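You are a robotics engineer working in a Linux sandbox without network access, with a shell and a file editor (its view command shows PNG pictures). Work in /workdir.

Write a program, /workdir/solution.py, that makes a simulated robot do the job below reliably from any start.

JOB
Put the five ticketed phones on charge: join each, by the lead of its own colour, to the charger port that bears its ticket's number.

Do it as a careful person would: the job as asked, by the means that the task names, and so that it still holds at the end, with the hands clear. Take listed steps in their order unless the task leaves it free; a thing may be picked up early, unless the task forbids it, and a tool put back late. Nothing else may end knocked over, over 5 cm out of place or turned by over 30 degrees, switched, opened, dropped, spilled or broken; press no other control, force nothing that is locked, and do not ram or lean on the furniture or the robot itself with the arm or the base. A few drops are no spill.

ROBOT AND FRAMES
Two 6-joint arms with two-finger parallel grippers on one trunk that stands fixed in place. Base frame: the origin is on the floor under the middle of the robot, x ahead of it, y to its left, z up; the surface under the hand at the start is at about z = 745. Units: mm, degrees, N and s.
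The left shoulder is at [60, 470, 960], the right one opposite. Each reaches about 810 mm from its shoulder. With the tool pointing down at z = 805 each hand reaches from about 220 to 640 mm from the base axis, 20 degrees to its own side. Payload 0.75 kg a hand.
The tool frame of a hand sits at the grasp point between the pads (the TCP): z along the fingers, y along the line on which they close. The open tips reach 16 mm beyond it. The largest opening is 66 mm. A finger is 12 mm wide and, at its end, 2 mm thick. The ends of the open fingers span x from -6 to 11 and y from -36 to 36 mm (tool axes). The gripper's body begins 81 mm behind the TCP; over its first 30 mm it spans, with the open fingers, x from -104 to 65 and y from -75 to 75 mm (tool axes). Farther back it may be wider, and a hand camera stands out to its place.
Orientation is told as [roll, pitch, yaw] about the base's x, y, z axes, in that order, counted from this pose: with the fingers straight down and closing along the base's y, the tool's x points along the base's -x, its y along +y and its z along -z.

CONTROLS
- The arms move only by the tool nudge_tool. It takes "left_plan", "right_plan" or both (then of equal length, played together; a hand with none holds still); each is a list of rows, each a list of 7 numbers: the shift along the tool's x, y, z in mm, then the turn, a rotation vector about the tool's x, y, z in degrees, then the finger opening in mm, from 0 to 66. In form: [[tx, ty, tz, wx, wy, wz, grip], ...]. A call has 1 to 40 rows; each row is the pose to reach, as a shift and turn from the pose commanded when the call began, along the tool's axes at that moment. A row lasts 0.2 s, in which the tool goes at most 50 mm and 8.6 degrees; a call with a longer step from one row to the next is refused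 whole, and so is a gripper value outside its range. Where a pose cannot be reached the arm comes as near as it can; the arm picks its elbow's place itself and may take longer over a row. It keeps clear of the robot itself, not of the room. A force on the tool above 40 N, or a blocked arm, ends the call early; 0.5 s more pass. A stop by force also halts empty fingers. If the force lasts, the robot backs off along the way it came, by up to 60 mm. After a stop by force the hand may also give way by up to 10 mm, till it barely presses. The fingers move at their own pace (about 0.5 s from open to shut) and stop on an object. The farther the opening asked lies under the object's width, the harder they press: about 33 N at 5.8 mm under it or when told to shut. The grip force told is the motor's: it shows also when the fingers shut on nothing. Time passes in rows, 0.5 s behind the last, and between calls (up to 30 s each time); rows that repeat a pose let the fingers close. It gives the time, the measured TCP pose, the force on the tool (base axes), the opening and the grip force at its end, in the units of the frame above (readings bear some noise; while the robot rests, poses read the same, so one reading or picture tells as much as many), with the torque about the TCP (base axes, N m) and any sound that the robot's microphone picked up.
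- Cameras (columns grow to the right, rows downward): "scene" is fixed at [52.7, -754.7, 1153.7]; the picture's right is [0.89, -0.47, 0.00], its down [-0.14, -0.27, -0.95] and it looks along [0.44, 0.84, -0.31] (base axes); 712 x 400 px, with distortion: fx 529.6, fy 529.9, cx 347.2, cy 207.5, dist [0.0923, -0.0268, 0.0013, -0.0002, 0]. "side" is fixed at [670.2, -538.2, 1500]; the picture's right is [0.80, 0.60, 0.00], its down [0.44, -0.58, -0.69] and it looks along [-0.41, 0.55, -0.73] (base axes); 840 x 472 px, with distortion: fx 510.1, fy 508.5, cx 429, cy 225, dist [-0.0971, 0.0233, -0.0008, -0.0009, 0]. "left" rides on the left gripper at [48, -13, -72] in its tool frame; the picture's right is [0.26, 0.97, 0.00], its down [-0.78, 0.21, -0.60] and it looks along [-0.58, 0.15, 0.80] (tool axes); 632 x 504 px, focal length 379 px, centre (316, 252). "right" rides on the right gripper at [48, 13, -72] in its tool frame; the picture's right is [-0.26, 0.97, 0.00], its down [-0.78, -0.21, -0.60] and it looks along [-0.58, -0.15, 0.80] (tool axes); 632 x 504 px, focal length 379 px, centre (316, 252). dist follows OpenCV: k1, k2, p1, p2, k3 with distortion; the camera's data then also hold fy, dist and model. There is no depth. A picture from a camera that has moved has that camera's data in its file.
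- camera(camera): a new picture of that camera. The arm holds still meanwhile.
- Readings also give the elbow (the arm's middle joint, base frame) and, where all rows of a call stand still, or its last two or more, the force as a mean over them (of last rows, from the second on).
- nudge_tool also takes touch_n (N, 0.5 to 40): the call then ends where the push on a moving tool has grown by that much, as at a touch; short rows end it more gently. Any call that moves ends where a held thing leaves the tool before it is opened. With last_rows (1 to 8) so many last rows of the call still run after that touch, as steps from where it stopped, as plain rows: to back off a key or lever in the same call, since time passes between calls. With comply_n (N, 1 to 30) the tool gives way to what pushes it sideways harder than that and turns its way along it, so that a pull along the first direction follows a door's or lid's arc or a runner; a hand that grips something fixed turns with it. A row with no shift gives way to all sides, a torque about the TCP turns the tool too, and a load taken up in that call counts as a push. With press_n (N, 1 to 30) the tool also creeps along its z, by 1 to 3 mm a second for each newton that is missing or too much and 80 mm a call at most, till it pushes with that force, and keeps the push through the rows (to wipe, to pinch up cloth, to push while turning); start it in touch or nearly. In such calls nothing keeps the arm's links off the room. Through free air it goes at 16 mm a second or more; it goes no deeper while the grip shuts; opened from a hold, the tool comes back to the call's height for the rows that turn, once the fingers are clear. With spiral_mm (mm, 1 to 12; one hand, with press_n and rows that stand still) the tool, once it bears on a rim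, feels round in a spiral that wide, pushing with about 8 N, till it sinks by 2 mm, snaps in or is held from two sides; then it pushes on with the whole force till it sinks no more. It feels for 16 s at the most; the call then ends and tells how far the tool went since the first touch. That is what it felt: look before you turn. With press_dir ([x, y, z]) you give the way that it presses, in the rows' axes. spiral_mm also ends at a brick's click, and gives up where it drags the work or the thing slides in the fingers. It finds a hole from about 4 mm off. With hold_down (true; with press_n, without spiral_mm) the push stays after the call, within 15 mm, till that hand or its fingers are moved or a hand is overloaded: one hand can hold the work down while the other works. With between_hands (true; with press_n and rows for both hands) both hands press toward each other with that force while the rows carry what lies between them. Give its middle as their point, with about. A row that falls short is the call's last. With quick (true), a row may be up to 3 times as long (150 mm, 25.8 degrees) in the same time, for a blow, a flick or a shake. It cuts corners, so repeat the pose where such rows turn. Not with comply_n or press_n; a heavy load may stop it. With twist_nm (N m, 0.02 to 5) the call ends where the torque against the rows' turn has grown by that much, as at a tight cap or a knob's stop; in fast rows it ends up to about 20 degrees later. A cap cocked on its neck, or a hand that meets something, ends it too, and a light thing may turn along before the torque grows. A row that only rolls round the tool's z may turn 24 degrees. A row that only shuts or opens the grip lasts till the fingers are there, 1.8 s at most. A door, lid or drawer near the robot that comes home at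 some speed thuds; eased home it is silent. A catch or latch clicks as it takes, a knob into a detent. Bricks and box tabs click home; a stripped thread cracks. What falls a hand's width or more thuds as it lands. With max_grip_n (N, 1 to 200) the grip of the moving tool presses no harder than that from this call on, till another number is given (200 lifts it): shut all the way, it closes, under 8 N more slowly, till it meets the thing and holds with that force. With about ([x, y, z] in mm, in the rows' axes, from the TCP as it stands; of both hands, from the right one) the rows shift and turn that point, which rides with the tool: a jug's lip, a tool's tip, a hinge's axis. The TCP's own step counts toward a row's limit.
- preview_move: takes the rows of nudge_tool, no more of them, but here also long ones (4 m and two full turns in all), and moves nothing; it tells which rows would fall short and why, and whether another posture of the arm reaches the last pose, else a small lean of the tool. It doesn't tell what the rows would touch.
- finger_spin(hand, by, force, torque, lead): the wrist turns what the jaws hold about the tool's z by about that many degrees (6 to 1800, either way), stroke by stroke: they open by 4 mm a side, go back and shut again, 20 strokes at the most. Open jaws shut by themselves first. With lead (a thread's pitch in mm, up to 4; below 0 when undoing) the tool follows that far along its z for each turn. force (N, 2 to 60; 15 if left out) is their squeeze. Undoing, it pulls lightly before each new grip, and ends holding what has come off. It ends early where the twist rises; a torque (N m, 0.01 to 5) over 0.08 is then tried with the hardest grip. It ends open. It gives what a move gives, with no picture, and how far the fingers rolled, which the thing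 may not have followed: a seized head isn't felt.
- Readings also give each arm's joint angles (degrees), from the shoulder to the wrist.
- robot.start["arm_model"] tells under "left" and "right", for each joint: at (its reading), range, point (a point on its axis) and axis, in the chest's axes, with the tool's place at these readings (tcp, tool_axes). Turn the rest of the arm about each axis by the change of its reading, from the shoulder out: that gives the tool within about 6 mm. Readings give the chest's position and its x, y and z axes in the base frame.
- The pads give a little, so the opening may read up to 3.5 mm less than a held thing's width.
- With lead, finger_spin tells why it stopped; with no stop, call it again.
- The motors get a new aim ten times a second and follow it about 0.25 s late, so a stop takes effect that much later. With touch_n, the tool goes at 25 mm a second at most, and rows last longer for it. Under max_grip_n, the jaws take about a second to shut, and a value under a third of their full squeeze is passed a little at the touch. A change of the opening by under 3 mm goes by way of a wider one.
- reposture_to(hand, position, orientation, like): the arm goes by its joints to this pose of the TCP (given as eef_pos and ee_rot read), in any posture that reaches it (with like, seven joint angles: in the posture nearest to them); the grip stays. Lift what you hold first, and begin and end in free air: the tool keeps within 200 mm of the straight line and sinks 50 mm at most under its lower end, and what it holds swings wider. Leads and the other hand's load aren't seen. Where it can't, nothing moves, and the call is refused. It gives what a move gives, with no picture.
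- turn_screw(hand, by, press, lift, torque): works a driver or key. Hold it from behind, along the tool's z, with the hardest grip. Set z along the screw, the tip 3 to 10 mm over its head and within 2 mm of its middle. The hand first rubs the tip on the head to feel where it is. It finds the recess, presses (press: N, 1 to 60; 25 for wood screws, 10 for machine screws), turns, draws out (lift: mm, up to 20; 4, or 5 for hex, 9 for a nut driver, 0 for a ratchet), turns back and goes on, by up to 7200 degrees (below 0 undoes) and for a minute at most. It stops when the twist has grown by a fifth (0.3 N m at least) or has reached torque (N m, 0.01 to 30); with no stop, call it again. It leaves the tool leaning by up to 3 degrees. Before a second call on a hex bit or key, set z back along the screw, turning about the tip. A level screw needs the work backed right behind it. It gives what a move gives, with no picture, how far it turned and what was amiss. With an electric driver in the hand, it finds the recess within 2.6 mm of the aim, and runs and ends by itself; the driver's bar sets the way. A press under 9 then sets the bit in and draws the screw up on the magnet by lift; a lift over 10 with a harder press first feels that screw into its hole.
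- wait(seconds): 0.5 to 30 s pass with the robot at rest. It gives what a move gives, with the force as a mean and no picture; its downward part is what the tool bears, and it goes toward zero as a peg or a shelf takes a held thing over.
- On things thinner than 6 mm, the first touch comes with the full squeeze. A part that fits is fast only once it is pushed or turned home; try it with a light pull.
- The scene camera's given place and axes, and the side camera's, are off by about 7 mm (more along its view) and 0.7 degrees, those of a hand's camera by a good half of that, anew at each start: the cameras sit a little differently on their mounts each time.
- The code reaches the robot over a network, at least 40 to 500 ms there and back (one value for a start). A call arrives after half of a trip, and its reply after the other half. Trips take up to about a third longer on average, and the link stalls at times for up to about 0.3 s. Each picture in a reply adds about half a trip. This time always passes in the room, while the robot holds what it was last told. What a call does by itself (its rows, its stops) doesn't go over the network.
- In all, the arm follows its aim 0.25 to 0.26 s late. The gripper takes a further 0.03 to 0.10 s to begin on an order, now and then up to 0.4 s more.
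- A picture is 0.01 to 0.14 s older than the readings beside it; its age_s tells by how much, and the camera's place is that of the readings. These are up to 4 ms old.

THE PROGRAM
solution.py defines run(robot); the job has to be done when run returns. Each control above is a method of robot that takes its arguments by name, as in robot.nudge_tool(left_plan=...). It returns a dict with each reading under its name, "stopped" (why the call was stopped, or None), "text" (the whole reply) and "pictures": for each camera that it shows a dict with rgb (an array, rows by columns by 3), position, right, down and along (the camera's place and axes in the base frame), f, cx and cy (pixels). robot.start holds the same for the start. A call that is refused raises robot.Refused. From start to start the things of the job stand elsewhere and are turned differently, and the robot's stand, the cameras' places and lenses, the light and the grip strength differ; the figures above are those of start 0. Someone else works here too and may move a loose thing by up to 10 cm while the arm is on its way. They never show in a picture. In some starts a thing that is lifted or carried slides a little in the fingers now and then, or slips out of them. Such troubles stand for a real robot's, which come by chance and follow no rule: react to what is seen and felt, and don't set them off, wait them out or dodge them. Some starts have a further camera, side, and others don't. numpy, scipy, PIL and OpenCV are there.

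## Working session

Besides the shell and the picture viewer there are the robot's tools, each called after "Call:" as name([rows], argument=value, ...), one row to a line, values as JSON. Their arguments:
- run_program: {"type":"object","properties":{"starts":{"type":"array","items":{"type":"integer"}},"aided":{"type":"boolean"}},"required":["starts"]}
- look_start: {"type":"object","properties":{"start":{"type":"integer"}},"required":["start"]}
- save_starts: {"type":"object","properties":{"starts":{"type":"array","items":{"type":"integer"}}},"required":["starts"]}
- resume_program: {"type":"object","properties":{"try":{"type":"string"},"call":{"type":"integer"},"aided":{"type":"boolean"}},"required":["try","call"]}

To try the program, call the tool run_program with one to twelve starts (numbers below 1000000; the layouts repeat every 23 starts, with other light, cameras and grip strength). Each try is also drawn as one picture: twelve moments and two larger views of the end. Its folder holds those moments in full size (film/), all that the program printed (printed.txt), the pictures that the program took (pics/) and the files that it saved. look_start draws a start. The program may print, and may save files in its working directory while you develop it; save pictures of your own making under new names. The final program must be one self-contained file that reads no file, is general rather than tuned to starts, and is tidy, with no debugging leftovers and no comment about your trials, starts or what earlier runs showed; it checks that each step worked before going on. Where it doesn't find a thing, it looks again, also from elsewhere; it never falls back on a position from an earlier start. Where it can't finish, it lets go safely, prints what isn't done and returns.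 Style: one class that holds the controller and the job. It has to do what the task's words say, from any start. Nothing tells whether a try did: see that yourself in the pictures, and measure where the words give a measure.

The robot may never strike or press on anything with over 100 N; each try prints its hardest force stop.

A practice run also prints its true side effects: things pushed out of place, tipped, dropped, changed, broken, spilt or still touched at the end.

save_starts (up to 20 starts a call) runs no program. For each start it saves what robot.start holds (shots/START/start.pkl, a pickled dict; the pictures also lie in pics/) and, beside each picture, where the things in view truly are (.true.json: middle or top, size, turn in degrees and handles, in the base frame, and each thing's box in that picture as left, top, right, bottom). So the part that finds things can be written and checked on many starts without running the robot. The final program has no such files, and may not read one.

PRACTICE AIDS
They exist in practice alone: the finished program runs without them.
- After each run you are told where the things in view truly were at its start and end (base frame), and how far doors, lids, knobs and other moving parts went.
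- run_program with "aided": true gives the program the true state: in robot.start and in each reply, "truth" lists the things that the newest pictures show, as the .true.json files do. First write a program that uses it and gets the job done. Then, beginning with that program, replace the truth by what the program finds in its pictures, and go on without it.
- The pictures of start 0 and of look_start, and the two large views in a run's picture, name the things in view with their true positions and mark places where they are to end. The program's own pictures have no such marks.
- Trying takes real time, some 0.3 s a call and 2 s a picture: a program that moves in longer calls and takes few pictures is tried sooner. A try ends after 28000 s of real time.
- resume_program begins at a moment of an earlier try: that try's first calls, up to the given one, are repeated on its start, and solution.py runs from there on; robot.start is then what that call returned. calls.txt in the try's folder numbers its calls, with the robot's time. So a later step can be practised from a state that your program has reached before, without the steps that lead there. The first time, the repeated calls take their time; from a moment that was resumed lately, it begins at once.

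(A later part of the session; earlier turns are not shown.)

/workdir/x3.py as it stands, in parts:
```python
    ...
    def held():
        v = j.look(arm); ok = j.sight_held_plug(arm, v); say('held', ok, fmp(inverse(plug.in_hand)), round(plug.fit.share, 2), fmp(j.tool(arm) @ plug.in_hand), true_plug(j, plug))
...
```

View /workdir/tmp/m.png

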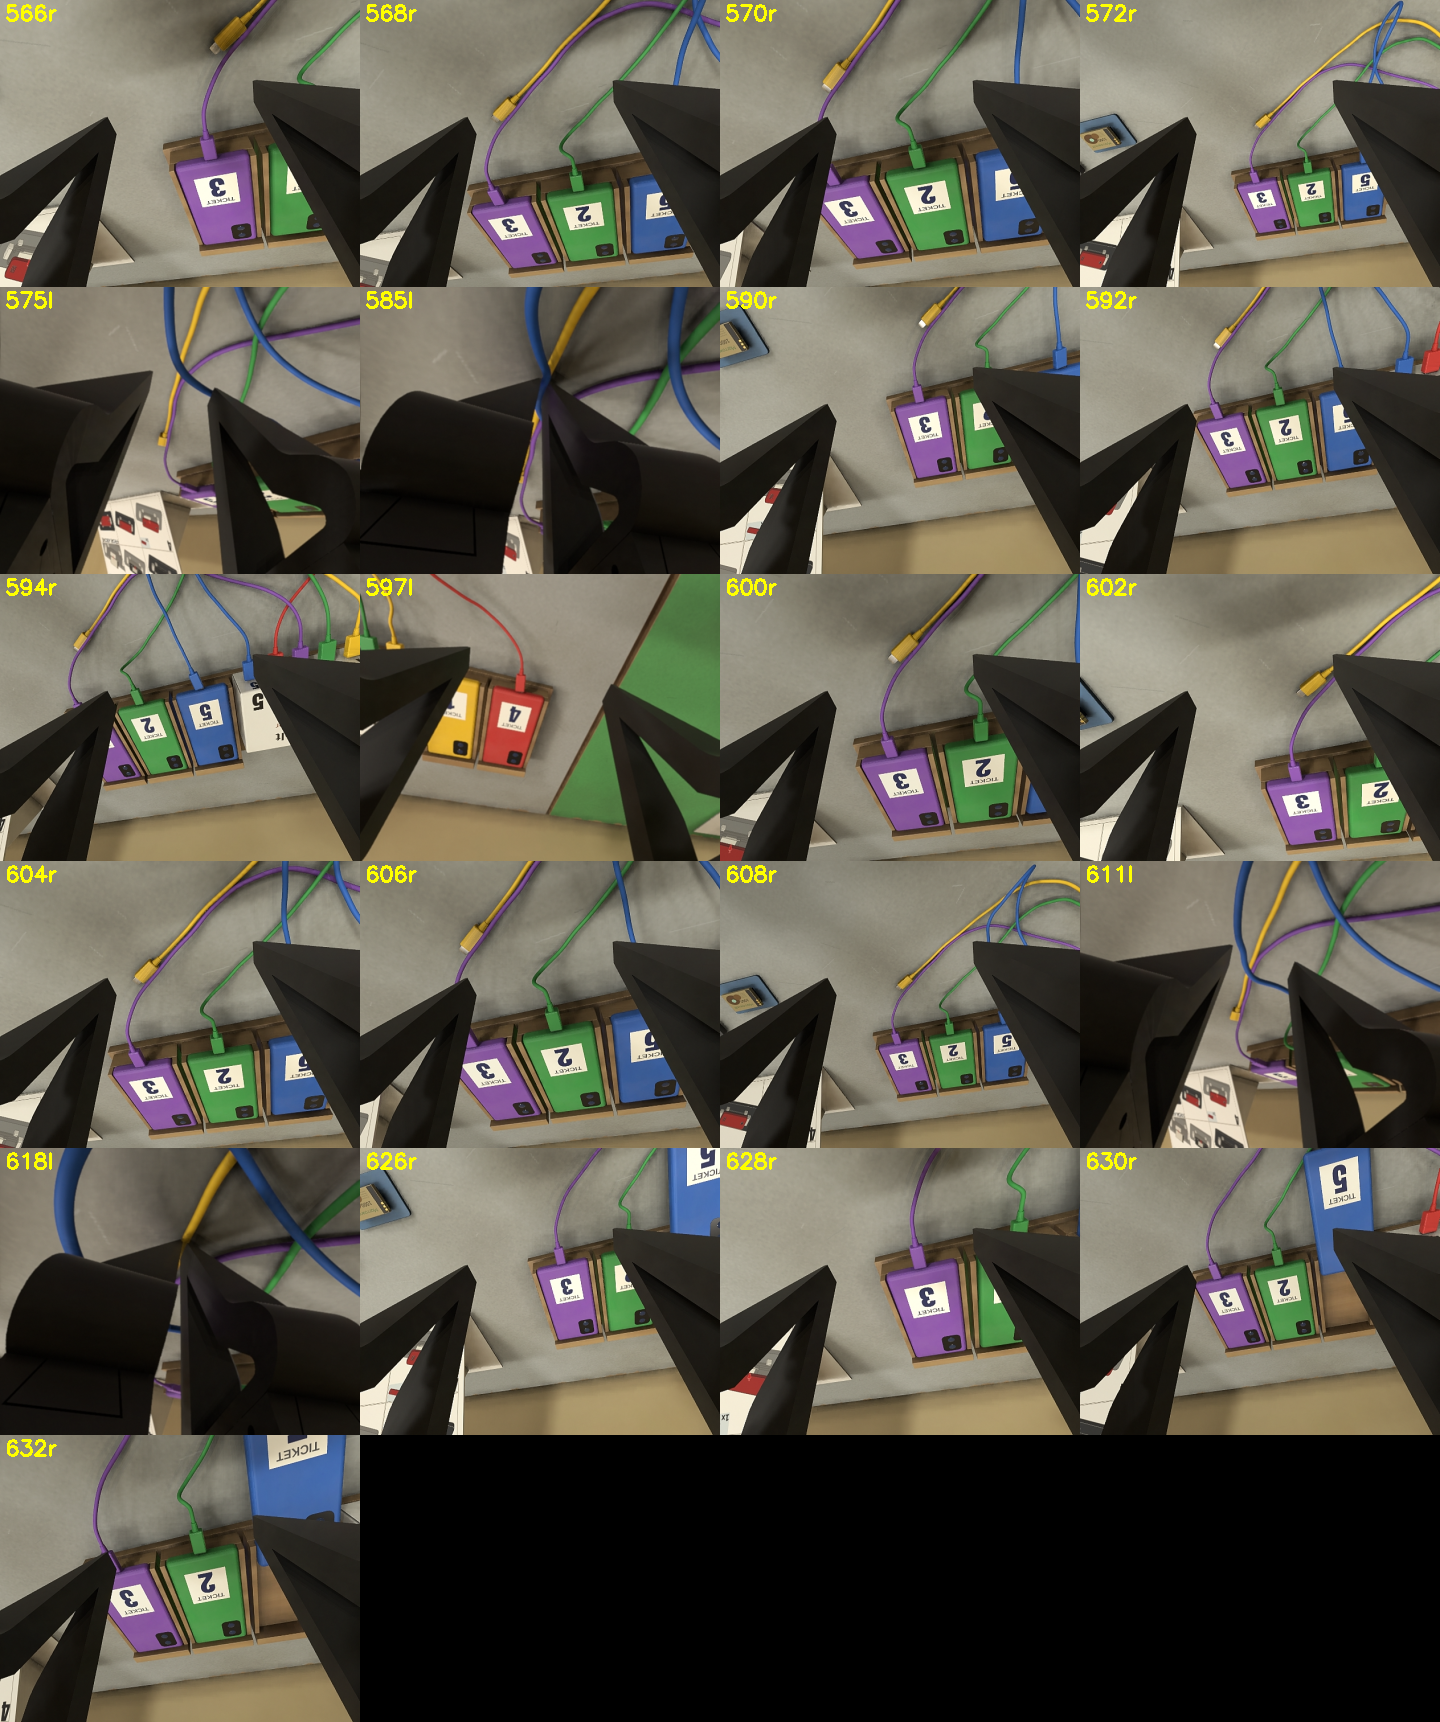

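```bash
cd /workdir; awk '/^CK 161 /{p=1} /^CK 2[0-9][0-9] /{p=0} p' runs/022_start2/notes.txt | grep -E "FEED|held|heard|TRIED|tip" | cut -c1-170 | head -12; grep -E "^(18[0-9]|19[0-9]|20[0-9]) " runs/022_start2/calls.txt | cut -c1-200 | tail -14; python - <<'EOF'
import glob,re
n=0
for f in sorted(glob.glob('runs/0[12]*/notes.txt')):
    for part in open(f).read().split('\nCK ')[1:]:
        F=re.findall(r' FEED[^\n]*',part)
        if F and re.search(r'TRIED[^\n]*True',part):
            n+=1
            if 'SNAP' not in F[-1]: print(f,part.split('\n')[0],F[-1],re.findall(r' held[^\n]*',part)[-1][-110:], re.findall(r'heard[^\n]*',part))
print(n)
EOF
grep -E "seat large red" runs/022_start2/notes.txt
```

```text
 held True [-18.3  -0.5  15.7] [  1.8 -33.2  -0.8] 0.88 [-188.3   -8.9   50.9] [-0.3  0.1 20.6] TRUE [-189.1  -10.    51. ] yaw 21.0 tilt 90 z[46. 56.]
 held True [-18.   -0.8  15.7] [  2.8 -33.   -1.4] 0.79 [-33.8 -32.1  40.1] [-0.6 -0.1 -0.1] TRUE [-34.6 -32.   40. ] yaw 0.0 tilt 90 z[35. 44.]
 held True [-18.2  -0.8  16. ] [  2.3 -32.5  -0.8] 0.74 [-23.1 -31.1  39.5] [ 0.6 -0.5 -0.2] TRUE [-23.6 -31.   39. ] yaw 0.0 tilt 90 z[35. 44.]
      #184 tip [-1.7 -0.2  0.8] F [-3.4  3.6  0.2] M [-10. -20.   0.] e [-0.3  0.9 -0.4  0.1 -0.1 -0.1] w 16.1
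      #185 tip [-0.7 -0.9  0.2] F [-2.4  2.9  0.6] M [-60.   0.  10.] e [-0.3  0.8 -0.3  0.1 -0.1 -0.1] w 16.1
      #186 tip [ 0.6 -1.2 -0.1] F [-2.2  2.   0.4] M [-10. -10.  40.] e [-0.3  0.7 -0.  -0.  -0.1  0.1] w 16.1
      #187 tip [ 0.9  0.1 -0.2] F [ 1.5 -3.8 -0.9] M [-60. -10. -40.] e [-0.4 -1.   0.9 -0.1 -0.4  0.1] w 16.1
      #188 tip [ 1.8  0.  -0.2] F [-4.9  3.2 -0.4] M [30. 70. 10.] e [-0.8  0.7 -0.4 -0.1 -0.3 -0.1] w 16.1
      #189 tip [ 2.  -0.1 -0.2] F [-4.2  3.   0.4] M [40. 70. 30.] e [-0.8  0.8 -0.5 -0.1 -0.2 -0. ] w 16.1
      #190 tip [ 2.7 -0.3 -0. ] F [-5.2  3.2  0. ] M [50. 40. 40.] e [-1.1  0.7 -0.4 -0.4 -0.1  0.2] w 16.1
      #191 tip [ 3.  -0.4  0.1] F [-4.7  1.1 -0.2] M [ 40. 100.  60.] e [-1.2  0.6 -0.4 -0.3 -0.  -0.2] w 16.1
      #192 tip [ 3.2 -0.5  0.1] F [-7.8  4.  -0.4] M [-20.  30. -30.] e [-1.7  0.5 -0.2 -0.7 -0.4  0.4] w 16.1
196 366.1 s nudge_tool
197 367.3 s nudge_tool
198 368.5 s nudge_tool
199 369.6 s nudge_tool
200 370.8 s nudge_tool
201 372.0 s nudge_tool
202 373.1 s nudge_tool
203 374.3 s nudge_tool
204 375.5 s nudge_tool
205 376.9 s nudge_tool
206 377.2 s camera
207 379.0 s nudge_tool
208 381.8 s nudge_tool
209 387.8 s nudge_tool
runs/018_start22/notes.txt 701 t1546 ADVANCE small blue  FEED right small blue [0. 0.] from [-4.7 -1.7 -3.7] to [7.1 8.7 5.7] no False calls 15 -0.2] 0.88 [  -0.  -121.6   48.9] [  0.8 -11.9  -2.2] TRUE [  -0.3 -121.2   47. ] yaw -1.0 tilt 105 z[39. 55.] []
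runs/020_start3/notes.txt 797 t1474 ADVANCE small blue  FEED right small blue [0. 0.] from [-3.2 -0.1 -0.1] to [7.7 0.8 0. ] no False calls 19 9  -0. ] 0.74 [   0.5 -128.8   39.7] [ 0.8 -1.4 -2. ] TRUE [ -17.7 -128.5   40. ] yaw 177.0 tilt 92 z[35. 44.] []
runs/022_start2/notes.txt 161 t309 ADVANCE large red  FEED left large red [0. 0.] from [-2.5  0.3 -0.3] to [10.   0.4 -0.4] no False calls 22 1.5 -32.7  -0.5] 0.79 [  0.6 -30.9  39.9] [-0.3 -1.8  1.9] TRUE [ -0.6 -30.7  40. ] yaw 2.0 tilt 91 z[35. 45.] []
513
   seat large red (np.float64(1.0), np.float64(0.14563576746309845)) TRUE [ -0.6 -31.1  40. ] yaw -1.0 tilt 90 z[35. 45.]
```

```bash
cd /workdir && cp -r src tmp/src_022 && wc -l src/*.py && cat src/a_head.py
```

```text
  468 src/a_head.py
  273 src/b_arm.py
  155 src/c_sight.py
  230 src/d_things.py
  611 src/e_job.py
 1737 total
"""Joins each ticketed phone, by the lead of its colour, to the charger port of its number.

Lengths are in mm. Places are told in the rack's frame: its origin lies on the table under the
middle of the charger's front, x points into the ports, y to the left and z up. A plug's frame
lies where its nose leaves its body, with x along the nose. Poses are 4 x 4 matrices.
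"""
import contextlib
import itertools
from types import SimpleNamespace

import cv2
import numpy as np
from scipy.optimize import linear_sum_assignment
from scipy.spatial.transform import Rotation

DEG = np.pi / 180

# The rack: five phone bays beside a charger with five ports.
BAYS = (-310, -220, -130, 130, 220)
PORTS = (-62, -31, 0, 31, 62)
HOLE_HEIGHT = 40.0
CHARGER = ((1, -80, 0), (108, 80, 67))
PHONE = (152, 78, 14)
TICKET = (41.4, 23.33, 21.22)  # how far behind its phone's front its middle lies, and half its length and width

# The plugs: the body's length, width and height, the nose's, the radius of the body's edges, and how far
# (degrees) a hand may be canted sideways at their holes.
PLUGS = {
    "large": SimpleNamespace(body=(25.9, 16.7, 8.75), nose=(9.0, 12.0, 4.5), rounding=1.5, cant=25),
    "small": SimpleNamespace(body=(23.8, 12.2, 7.7), nose=(6.3, 8.3, 2.5), rounding=1.25, cant=40),
}
SLEEVE, CABLE = 3.3, 2.25  # radii
GRAZING = 0.12  # a face seen at a flatter angle mirrors the room and loses its colour

# The arms: the joints that move, how far each hangs off its command, and how much of it friction swallows.
JOINTS = [0, 1, 3, 4, 5, 6]
SAG = np.array([0.0, -1.35, -0.45, -0.2, 0.0, 0.1]) * DEG
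FRICTION = np.array([0.32, 0.83, 0.5, 0, 0, 0]) * DEG
STIFFNESS = np.array([130, 265, 200, 70, 90, 10]) * 1000.0  # N mm per radian
SMALLEST_STEP = 0.02 * DEG
FINGERTIP = np.array([[9.3, 0, 16.4], [-0.4, 0, 16.4]])
TIPS = np.array([4, 0, 16])
FINGER_HULL = np.r_[FINGERTIP, FINGERTIP + (0, 2, 0), [[22.7, 30.5, -50], [-28.2, 7.6, -60]]]
GRIPPER_BODY = np.array(list(itertools.product((-104, 65), (-75, 75), (-81, -111))))
WRIST, REACH = np.array([0, 0, -200, 1.0]), 588.0  # the wrist in the tool's frame, and how far it gets from the shoulder
PAD_GIVE = 0.7
ELBOW, WRIST_BEND, LEAST_BEND = 2, 4, 25 * DEG  # two of the joints, and how far the elbow stays bent
# How far the joints keep from their limits: in a plan, in a plan to plug in, and on the way.
AMPLE, SCANT, BARE = 3 * DEG, 1.5 * DEG, 0.3 * DEG

# What is estimated for each arm, and how far each part may lie off at first.
OFFSETS, MOUNT, RACK, SLACK = slice(0, 6), slice(6, 12), slice(12, 16), slice(16, 22)
SLACK_SPREAD = np.array([0.25 * DEG] * 3 + [0.8] * 3)
FIRST_SPREAD = np.r_[[2.5 * DEG] * 6, [0.3 * DEG] * 3, [3.5] * 3, 25, 90, 5, 1.5 * DEG, SLACK_SPREAD]

# Picture channels in which edges are sought, and the classes of a picture's pixels.
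LOW, HIGH, WARMTH, CHROMA, TINT = range(5)
DARK, GREY, WOOD, PAINT, OTHER = range(5)
DIMNESS = 0.2  # added to a pixel's brightness before its chroma is divided by it, so that grain is not taken for colour

# The map of the table has one cell per mm; a cell holds the number of a lead or one of these.
MAP_CORNER, MAP_SHAPE = np.array([-430, -470]), (428, 940)
SEAM, FREE, UNSEEN = 5, 6, 7  # a seam is where the colours of two leads run together
LAYERS = (4, 11, 18, 26, 34, 42, 50)  # the heights at which plugs are sought

FIRST_LIFT, TRAVEL_HEIGHT, NEAR_LOOK, WIDE_LOOK = 45.0, 105.0, 125.0, 230.0
OVER_CABLES = 57.0  # no cable hangs as high as this
ROOM = (-225, -35)  # the strip of the table, between the robot and the rack, in which the hands work freely
SLACK_SPAN = 330.0  # the two ends of a lead may lie this far apart without one dragging the other
MEETING = (380, 0, 890)  # where, in the base frame, a plug goes from hand to hand
FRONT_LEAN, REAR_LEAN = 12, -33  # how a hand leans (degrees) that holds a plug by its front, and by its rear
TURNS_IN_A_ROW, PATIENCE = 8, 5000.0  # how often a plug is tried before the next, and the seconds for all of them

# How a hand may stand over what it grips: its lean and cant (degrees), whether it is turned round, and what that costs.
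REAR_STANCES = ((REAR_LEAN, 0, False, 0), (-25, 0, False, 0.2), (-18, 0, False, 0.5))
FRONT_STANCES, CABLE_STANCES = ((FRONT_LEAN, 0, False, 0),), ((-25, 0, False, 1.1),)
UPRIGHT_STANCES = tuple((0, cant, reverse, 0.6 + reverse + abs(cant) / 6) for cant in (0, -20, 20) for reverse in (False, True))

# How a plug may have shifted in the fingers: pitch (degrees), along and up.
HELD_GUESSES = ((0, 0, 0), (0, -5, 0), (0, 5, 0), (0, 0, -4), (-15, 0, 0), (15, 0, 0), (0, 0, 4), (-35, 0, 0), (35, 0, 0),
                (-15, -6, -4), (15, -6, -4))

# Where a nose is tried in turn, to the left of its hole's middle and above it.
FEELING = ((0, 0), (0, 0), (0, -0.8), (0, 0.8), (0.8, 0), (-0.8, 0))
ENTERED = 2.8  # a nose that has got this deep is in its hole
PUSH_FEELING, PUSH_HOME = 9.0, 24.0  # newtons


def frame(turn=(0, 0, 0), shift=(0, 0, 0)):
    """The pose of a rotation vector (radians) and a shift."""
    pose = np.eye(4)
    pose[:3, :3] = cv2.Rodrigues(np.array(turn, float))[0]
    pose[:3, 3] = shift
    return pose


def twist(pose):
    """A pose's rotation vector and shift, in one row."""
    return np.r_[Rotation.from_matrix(pose[:3, :3]).as_rotvec(), pose[:3, 3]]


def nudged(pose, change):
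    return pose @ frame(change[:3], change[3:])


def shifted(pose, shift):
    return frame(shift=shift) @ pose


def raised(pose):
    return shifted(pose, (0, 0, max(0, TRAVEL_HEIGHT - pose[2, 3])))


def inverse(pose):
    return np.linalg.inv(pose)


def carry(pose, points):
    return np.asarray(points, float) @ pose[:3, :3].T + pose[:3, 3]


def hand_pose(place, roll=0.0, pitch=0.0, yaw=0.0):
    """A tool pose, with the angles (degrees) counted from the fingers pointing straight down."""
    pose = frame(shift=place)
    pose[:3, :3] = Rotation.from_euler("xyz", [roll, pitch, yaw], degrees=True).as_matrix() * [-1, 1, -1]
    return pose


def heading(pose):
    return np.arctan2(pose[1, 0], pose[0, 0])


def angles_of(pose):
    return Rotation.from_matrix(pose[:3, :3]).as_euler("xyz", degrees=True)


def level(pose):
    return frame((0, 0, heading(pose)), pose[:3, 3])


def level_poses(x, y, yaw):
    """Poses on the table, from arrays of their places and headings (degrees)."""
    poses = np.tile(np.eye(4), (len(x), 1, 1))
    poses[:, :3, :3], poses[:, :2, 3] = Rotation.from_euler("z", yaw[:, None], degrees=True).as_matrix(), np.c_[x, y]
    return poses


def unit(vectors):
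    return vectors / (np.linalg.norm(vectors, axis=-1, keepdims=True) + 1e-9)


def grid(*axes):
    return np.array(list(itertools.product(*axes)), float)


def project(view, camera, points):
    local = (points - camera[:3, 3]) @ camera[:3, :3]
    return local[..., :2] / np.maximum(local[..., 2:], 1.0) * view.focal + view.centre


def sample(image, pixels, outside=0):
    """The image's values at a two-dimensional array of pixels."""
    way = cv2.INTER_NEAREST if image.dtype == np.uint8 else cv2.INTER_LINEAR
    return cv2.remap(image, np.clip(pixels, -9, 9999).astype(np.float32), None, way, borderValue=outside)


def corners(ends, width, height):
    """The corners of a box that lies along the x axis."""
    return np.array(list(itertools.product(ends, (-width / 2, width / 2), (-height / 2, height / 2))))


def fill(image, view, camera, points, value):
    """Paints the pixels that the hull of some points takes up."""
    if ((points - camera[:3, 3]) @ camera[:3, 2]).min() > 15:
        cv2.fillConvexPoly(image, cv2.convexHull(np.int32(np.round(project(view, camera, points)))), value)
    return image


def blocked(eye, points, low, high):
    """Which points a box hides from the eye."""
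    rays = points - eye
    rays[np.abs(rays) < 1e-6] = 1e-6
    near, far = (np.array(low) - eye) / rays, (np.array(high) - eye) / rays
    enter, leave = np.minimum(near, far).max(1), np.maximum(near, far).min(1)
    return (enter < leave) & (enter < 0.999) & (leave > 0)


def slope(function, at, steps):
    """A function's value and its derivatives."""
    value = function(at)
    return value, np.array([(function(at + step) - value) / step.sum() for step in np.diag(steps)]).T


def edges_of(segments):
    """Points along straight edges.

    A segment is: its two ends, the side on which the channel's value is higher, the normal of the
    face that must be in sight, the channel, the number of points and the radius of its rounding.
    """
    rows = []
    for start, end, higher, face, channel, count, radius in segments:
        start, span = np.array(start, float), np.subtract(end, start)
        rows += [(start + span * (k + 0.5) / count, unit(span), higher, face, channel, radius) for k in range(count)]
    names = ("point", "tangent", "higher", "face", "channel", "radius")
    return SimpleNamespace(**{name: np.array(column) for name, column in zip(names, zip(*rows))})


def rack_edges(eye, taken):
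    """The rack's sharp edges as seen from the eye, without the holes in which a plug sits."""
    front, up, segments = (-1, 0, 0), (0, 0, 1), []

    def rectangle(middle, first, second, face, sign, channel, counts):
        middle, first, second = np.array([middle, first, second], float)
        for (along, across), count in zip(((first, second), (second, first)), counts):
            for side in (middle - across, middle + across):
                higher = sign * unit(side - middle)
                segments.append((side - 0.7 * along, side + 0.7 * along, higher, face, channel, count, 0))

    def closely(y):
        return (8, 6) if np.linalg.norm(eye - (0, y, HOLE_HEIGHT)) < 160 else (4, 2)

    for y in set(PORTS) - taken:
        rectangle((0, y, HOLE_HEIGHT), (0, 6.74, 0), (0, 0, 2.94), front, 1, LOW, closely(y))
    for y in set(BAYS) - taken:
        rectangle((0, y, HOLE_HEIGHT), (0, 4.64, 0), (0, 0, 1.64), front, 1, HIGH, closely(y))
    for y in BAYS:
        rectangle((TICKET[0], y, 47), (0, TICKET[2], 0), (TICKET[1], 0, 0), up, -1, LOW, (5, 5))
    for y, side in itertools.product(BAYS, (-1, 1)):
        segments.append(((4.16, y + side * 10, 36.97), (4.16, y + side * 30, 36.97), (1, 0, 1), front, CHROMA, 4, 2.9))
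        if y + side * 90 in BAYS:
            gap = y + side * 42.32
            segments.append(((4.54, gap, 17), (4.54, gap, 31), (0, -side, 0), front, HIGH, 3, 0))
    for side in (-1, 1):
        if eye[1] * side < 78:
            y = side * 79.93
            segments.append(((3.2, y, 19), (3.2, y, 45), (0, -side, 0), front, LOW, 5, 3.1))
            segments.append(((10, y, 66.85), (100, y, 66.85), (0, -side, 0), up, LOW, 6, 3.1))
    segments.append(((3.06, -76, 15.7), (3.06, 76, 15.7), (1, 0, 1), front, LOW, 16, 3.1))
    segments.append(((106.9, -76, 66.85), (106.9, 76, 66.85), (-1, 0, -1), up, LOW, 8, 3.1))
    segments.append(((0.67, -350, 0.48), (0.67, 260, 0.48), (1, 0, 1), front, WARMTH, 60, 0))
    edges = edges_of(segments)
    edges.shown = (np.sum(unit(eye - edges.point) * edges.face, 1) > 0.15) & ~blocked(eye, edges.point, *CHARGER)
    return edges


def rack_patches():
    """Points on the rack's faces, and the class of colour that each shows."""
    patches = []
    for y in BAYS:
        patches += [(x, y + side, 47, PAINT) for x in (8, 75, 95) for side in (-25, 0, 25)]
        patches += [(x, y + side, 47, PAINT) for x in (22, 40, 58) for side in (-29, 29)]
        patches += [(x, y + side, 47, GREY) for x in (22, 40, 58) for side in (-17, 17)]
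        for z, kind in ((40, PAINT), (27, WOOD), (15, WOOD)):
            patches += [(0, y + side, z, kind) for side in (-25, -12, 12, 25)]
    for y in np.linspace(-77, 77, 11):
        patches += [(1, y, 18, GREY), (1, y, 29, GREY), (100, y, 68, GREY), (45, y, 68, GREY)]
    for y in PORTS:
        patches += [(0, y + side, 40, DARK if abs(side) < 5 else GREY) for side in (-11, -4, 0, 4, 11)]
    for y in np.linspace(-340, 250, 40):
        patches += [(-1, y, 5, WOOD), (-7, y, 0, GREY)]
    patches = np.array(patches)
    return patches[:, :3], patches[:, 3].astype(int)


def phone_pose(bay, drawn, tipped):
    """The pose of the middle of a phone's front, drawn so far out of its bay: level, or tipped onto the table."""
    bed = HOLE_HEIGHT - PHONE[2] / 2
    return frame((0, -np.arcsin(bed / drawn) if tipped else 0, 0), (0, bay, bed)) @ frame(shift=(-drawn, 0, PHONE[2] / 2))


def phone_stencil():
    """Points on a phone's back, in pairs across its outline and its ticket's: first those that show its colour."""
    pairs = []
    for way, part, side in itertools.product((0.5, 1.5, 3, 6), np.linspace(-0.8, 0.8, 5), (-1, 1)):
        middle, length, width = TICKET
        pairs.append([(middle + side * (length + out), part * width) for out in (way, -way)])
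        pairs.append([(middle + part * length, side * (width + out)) for out in (way, -way)])
        if way > 1:
            pairs.append([(PHONE[0] * (1 + part) / 2, side * (PHONE[1] / 2 - out)) for out in (way, -way)])
        if way > 1 and side > 0:
            pairs.append([(PHONE[0] - out, part * PHONE[1] / 2) for out in (way, -way)])
    return np.insert(np.transpose(pairs, (1, 0, 2)), 2, PHONE[2] / 2, 2)


def finger_edges(width):
    """The outline of the open fingers, in the tool's frame."""
    segments = []
    for side in (-1, 1):
        for start, end, higher, count in (((7.8, 0.03, 16.49), (1.2, -0.1, 16.2), (0, -1, 0.3), 8),
                                          ((-2.72, 0.54, 10), (-17.28, 4.59, -30), (-1, -1, 0), 16),
                                          ((10.15, 3.89, 12), (15.05, 14.35, -12.3), (1, 0.3, 0.8), 16)):
            start, end = np.add([start, end], (0, width / 2, 0)) * (1, side, 1)
            segments.append((start, end, np.multiply(higher, (1, side, 1)), (0, 0, 0), HIGH, count, 0))
    edges = edges_of(segments)
    edges.shown = np.ones(len(edges.point), bool)
    return edges


def plug_edges(eye, size, in_hand=None, opening=0):
    """The outline of a plug's coloured body as seen from the eye, in the plug's frame."""
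    length, nose = size.body[0], np.array(size.nose)
    middle, half = np.array([-length / 2, 0, 0]), np.array(size.body) / 2 - size.rounding
    segments = []
    for along, first, second in ((0, 1, 2), (1, 2, 0), (2, 0, 1)):
        span = np.eye(3)[along] * half[along]
        for signs in itertools.product((-1, 1), repeat=2):
            out = np.zeros(3)
            out[[first, second]] = signs
            corner = middle + out * half
            facing = unit(eye - corner) * out - GRAZING
            if facing[first] * facing[second] < 0:
                segments.append((corner - span, corner + span, -out, out, TINT, int(half[along] * 1.2), size.rounding))
    edges = edges_of(segments)
    rim = edges.point + unit(edges.face) * size.rounding
    edges.shown = ~blocked(eye, rim, nose * (0, -0.55, -0.55), nose * (1, 0.55, 0.55))
    beyond = rim + unit(rim - eye) * 30
    edges.shown &= ~blocked(eye, beyond, (-length - 30, -SLEEVE, -SLEEVE), (-length, SLEEVE, SLEEVE))
    if in_hand is not None:
        for side in (-1, 1):
            inner, outer = side * (opening / 2 + 0.1), side * 30
            edges.shown &= ~blocked(carry(in_hand, eye), carry(in_hand, rim), (-6, inner, -60), (12, outer, 17))
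    return edges


def half_span(size, directions):
    """Half the thickness of a plug's body in directions that lie across it."""
    return np.abs(directions[..., 1:]) @ (np.array(size.body[1:]) / 2 - size.rounding) + size.rounding


def plug_stencil(size, rays):
    """Points round a plug's middle, just inside and outside its outline as seen along each ray, and their weights.

    A row tells a point by its place along the plug, the end that it goes with, and its place across the plug, in
    half widths and in mm. The weight is above zero where the lead's colour should show.
    """
    end = size.body[0] / 2
    along = np.linspace(2 - end, end - 2, 7)
    groups = (([(x, 0, side, -1.3 * side) for x in along for side in (-1, 1)], 0.2),
              ([(side * (end - 1.8), side, y, 0) for y in (-0.75, -0.25, 0.25, 0.75) for side in (-1, 1)], 0.12),
              ([(x, 0, 0, 0) for x in along], 0.1),
              ([(x, 0, side, 1.8 * side) for x in along for side in (-1, 1)], -0.2),
              ([(end + x, 1, 0, y) for x in (1.8, 4, 7) for y in (-3, -1, 1, 3)], -0.18),
              ([(-end - x, -1, 0, side * 5.5) for x in (2, 5) for side in (-1, 1)], -0.08),
              ([(-end - x, -1, 0, 0) for x in (2, 4, 7, 10)], 0.12))
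    x, ends, sides, y, weights = np.array([(*row, weight / len(group)) for group, weight in groups for row in group]).T
    across = unit(np.cross(rays, (1, 0, 0)))
    slant = np.minimum(np.abs(rays[:, 0]) / np.hypot(rays[:, 1], rays[:, 2]), 1.5)
    overhang = (half_span(size, np.cross(across, (1, 0, 0))) - 0.5) * slant
    points = (y + np.outer(half_span(size, across), sides))[..., None] * across[:, None]
    points[..., 0] = x + np.outer(overhang, ends)
    return points, weights


def layer(view, height, cell=1):
    """What a picture shows of the loose leads, drawn as a map at some height."""
    to_table = np.array([[0, cell, MAP_CORNER[0]], [cell, 0, MAP_CORNER[1]], [0, 0, height], [0, 0, 1]])
    to_pixels = np.array([[view.focal, 0, view.centre[0], 0], [0, view.focal, view.centre[1], 0], [0, 0, 1, 0]])
    return cv2.warpPerspective(view.loose, to_pixels @ inverse(view.camera) @ to_table,
                               (MAP_SHAPE[1] // cell, MAP_SHAPE[0] // cell),
                               flags=cv2.INTER_NEAREST | cv2.WARP_INVERSE_MAP, borderValue=UNSEEN)


def cells(points):
    """Points on the table as pixels of its map."""
    return (np.asarray(points)[..., :2] - MAP_CORNER)[..., ::-1]


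def middle_of(plug_pose):
    return carry(plug_pose, (-12, 0, 0))


def apart(plug_pose, other):
    return np.hypot(*(middle_of(plug_pose) - middle_of(other))[:2])


def same_place(plug_pose, other):
    return apart(plug_pose, other) < 8 and plug_pose[:3, 0] @ other[:3, 0] > 0.95


def resting_height(size, turns):
    """The height of a plug's middle when it lies on the table, turned in these ways."""
    return half_span(size, turns[..., 2, :]) + 10 * np.abs(turns[..., 2, 0])


def footing(plug):
    """A level frame in which to grip a loose plug, and the plug's width and height in it."""
    pose = frame((0, 0, heading(plug.pose)), middle_of(plug.pose)) @ frame(shift=(12, 0, 0))
    width, height = 2 * half_span(plug.size, pose[:3, 1:3].T @ plug.pose[:3, :3])
    pose[2, 3] = max(height / 2, pose[2, 3] - 2)
    return pose, width, height


def cant_of(grip):
    """How far (degrees) a tool pose, given in a plug's frame, is canted about the plug's axis."""
    return (np.arctan2(grip[2, 1], grip[1, 1]) / DEG + 90) % 180 - 90


def roll_of(grip):
    """From which side (radians about the plug's axis, from above) a tool pose, given in a plug's frame, comes."""
    return np.arctan2(grip[1, 2], -grip[2, 2])


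def covered_by(grip):
    """From where to where along a plug the ends of the fingers cover it."""
    along = carry(grip, np.linspace(FINGERTIP, FINGER_HULL[4:], 5)[:2].reshape(-1, 3))[:, 0]
    return along.min(), along.max()


def second_grip(plug, at_front):
    """How a second hand can take a held plug, clear of the first; or None.

    It takes the front across the plug's thickness, or the rear across its width, as is needed to plug it in.
    """
    (_, width, height), (rear, front) = plug.size.body, covered_by(inverse(plug.in_hand))
    grip = frame((90 * DEG, 0, 0)) @ grip_on(width, FRONT_LEAN, 1) if at_front else grip_on(height + 1, REAR_LEAN, 18)
    gap = covered_by(grip)[0] - front if at_front else rear - covered_by(grip)[1]
    return shifted(grip, (np.clip(5 - gap, -2.5, 2.5) * (1 if at_front else -1), 0, 0)) if gap > -1 else None


def fit_to_plug_in(plug):
    """Whether a held plug sits in the fingers so that the hand can take it into its hole."""
    grip = inverse(plug.in_hand)
    return 0.15 < grip[0, 2] < 0.8 and abs(cant_of(grip)) < plug.size.cant and carry(grip, FINGERTIP)[:, 0].max() < -2


def laying_poses(plug, opening):
    """Tool poses, in the frame of a spot on the table, in which a held plug is laid down; the flattest come first."""
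    cant = cant_of(inverse(plug.in_hand))
    upright = frame((-cant * DEG, 0, 0)) @ inverse(plug.in_hand)
    lean = np.arctan2(upright[0, 2], -upright[2, 2]) / DEG
    upright = frame((0, (lean - np.clip(lean, -30, 40)) * DEG, 0)) @ upright
    cants = [np.clip(cant, -most, most) for most in (40, 20, 0)]
    if abs(cant) > 75:
        cants.insert(plug.turns % 2, -cants[0])
    for cant in cants:
        grip = frame((cant * DEG, 0, 0)) @ upright
        body = carry(grip @ plug.in_hand, corners((-plug.size.body[0], 0), *plug.size.body[1:]))
        yield shifted(grip, (0, 0, -min(body[:, 2].min() - 0.5, carry(grip, finger_points(opening))[:, 2].min() - 1.5)))


def nose_tip(plug):
    """The tip of a held plug's nose, in the tool's frame."""
    return carry(plug.in_hand, (plug.size.nose[0], 0, 0))


def seat_of(plug, gap=None):
    """A plug's pose in its hole, or with the tip of its nose that far before it."""
    return frame(shift=(0 if gap is None else -gap - plug.size.nose[0], plug.hole, HOLE_HEIGHT))


def grip_on(height, lean, behind, reverse=False):
    """The tool's pose in the frame of a lying thing of that height, with the pads that far behind its origin."""
    pose = hand_pose((0, 0, 0), pitch=lean, yaw=180 * reverse)
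    pose[2, 3] = min(2.0, height - 4) - height / 2 - carry(pose, FINGERTIP)[:, 2].min()
    pad = carry(pose, (4, 0, 0))
    pose[0, 3] = -behind - pad[0] - pose[0, 2] * (1.5 - pad[2]) / pose[2, 2]
    return pose


def canted(grip, cant, width):
    """A grip on a lying thing of that width, leant sideways (degrees) and raised to keep its lower finger off the table."""
    return frame((cant * DEG, 0, 0), (0, 0, abs(np.sin(cant * DEG)) * max(width / 2 - 4, 0))) @ grip


def finger_points(opening):
    """Points along the edges of both fingers, in the tool's frame."""
    edges = np.linspace(FINGER_HULL[:4], FINGER_HULL[[4, 5, 4, 5]], 8).reshape(-1, 3) + (0, opening / 2, 0)
    return np.r_[edges, edges * (1, -1, 1)]
```

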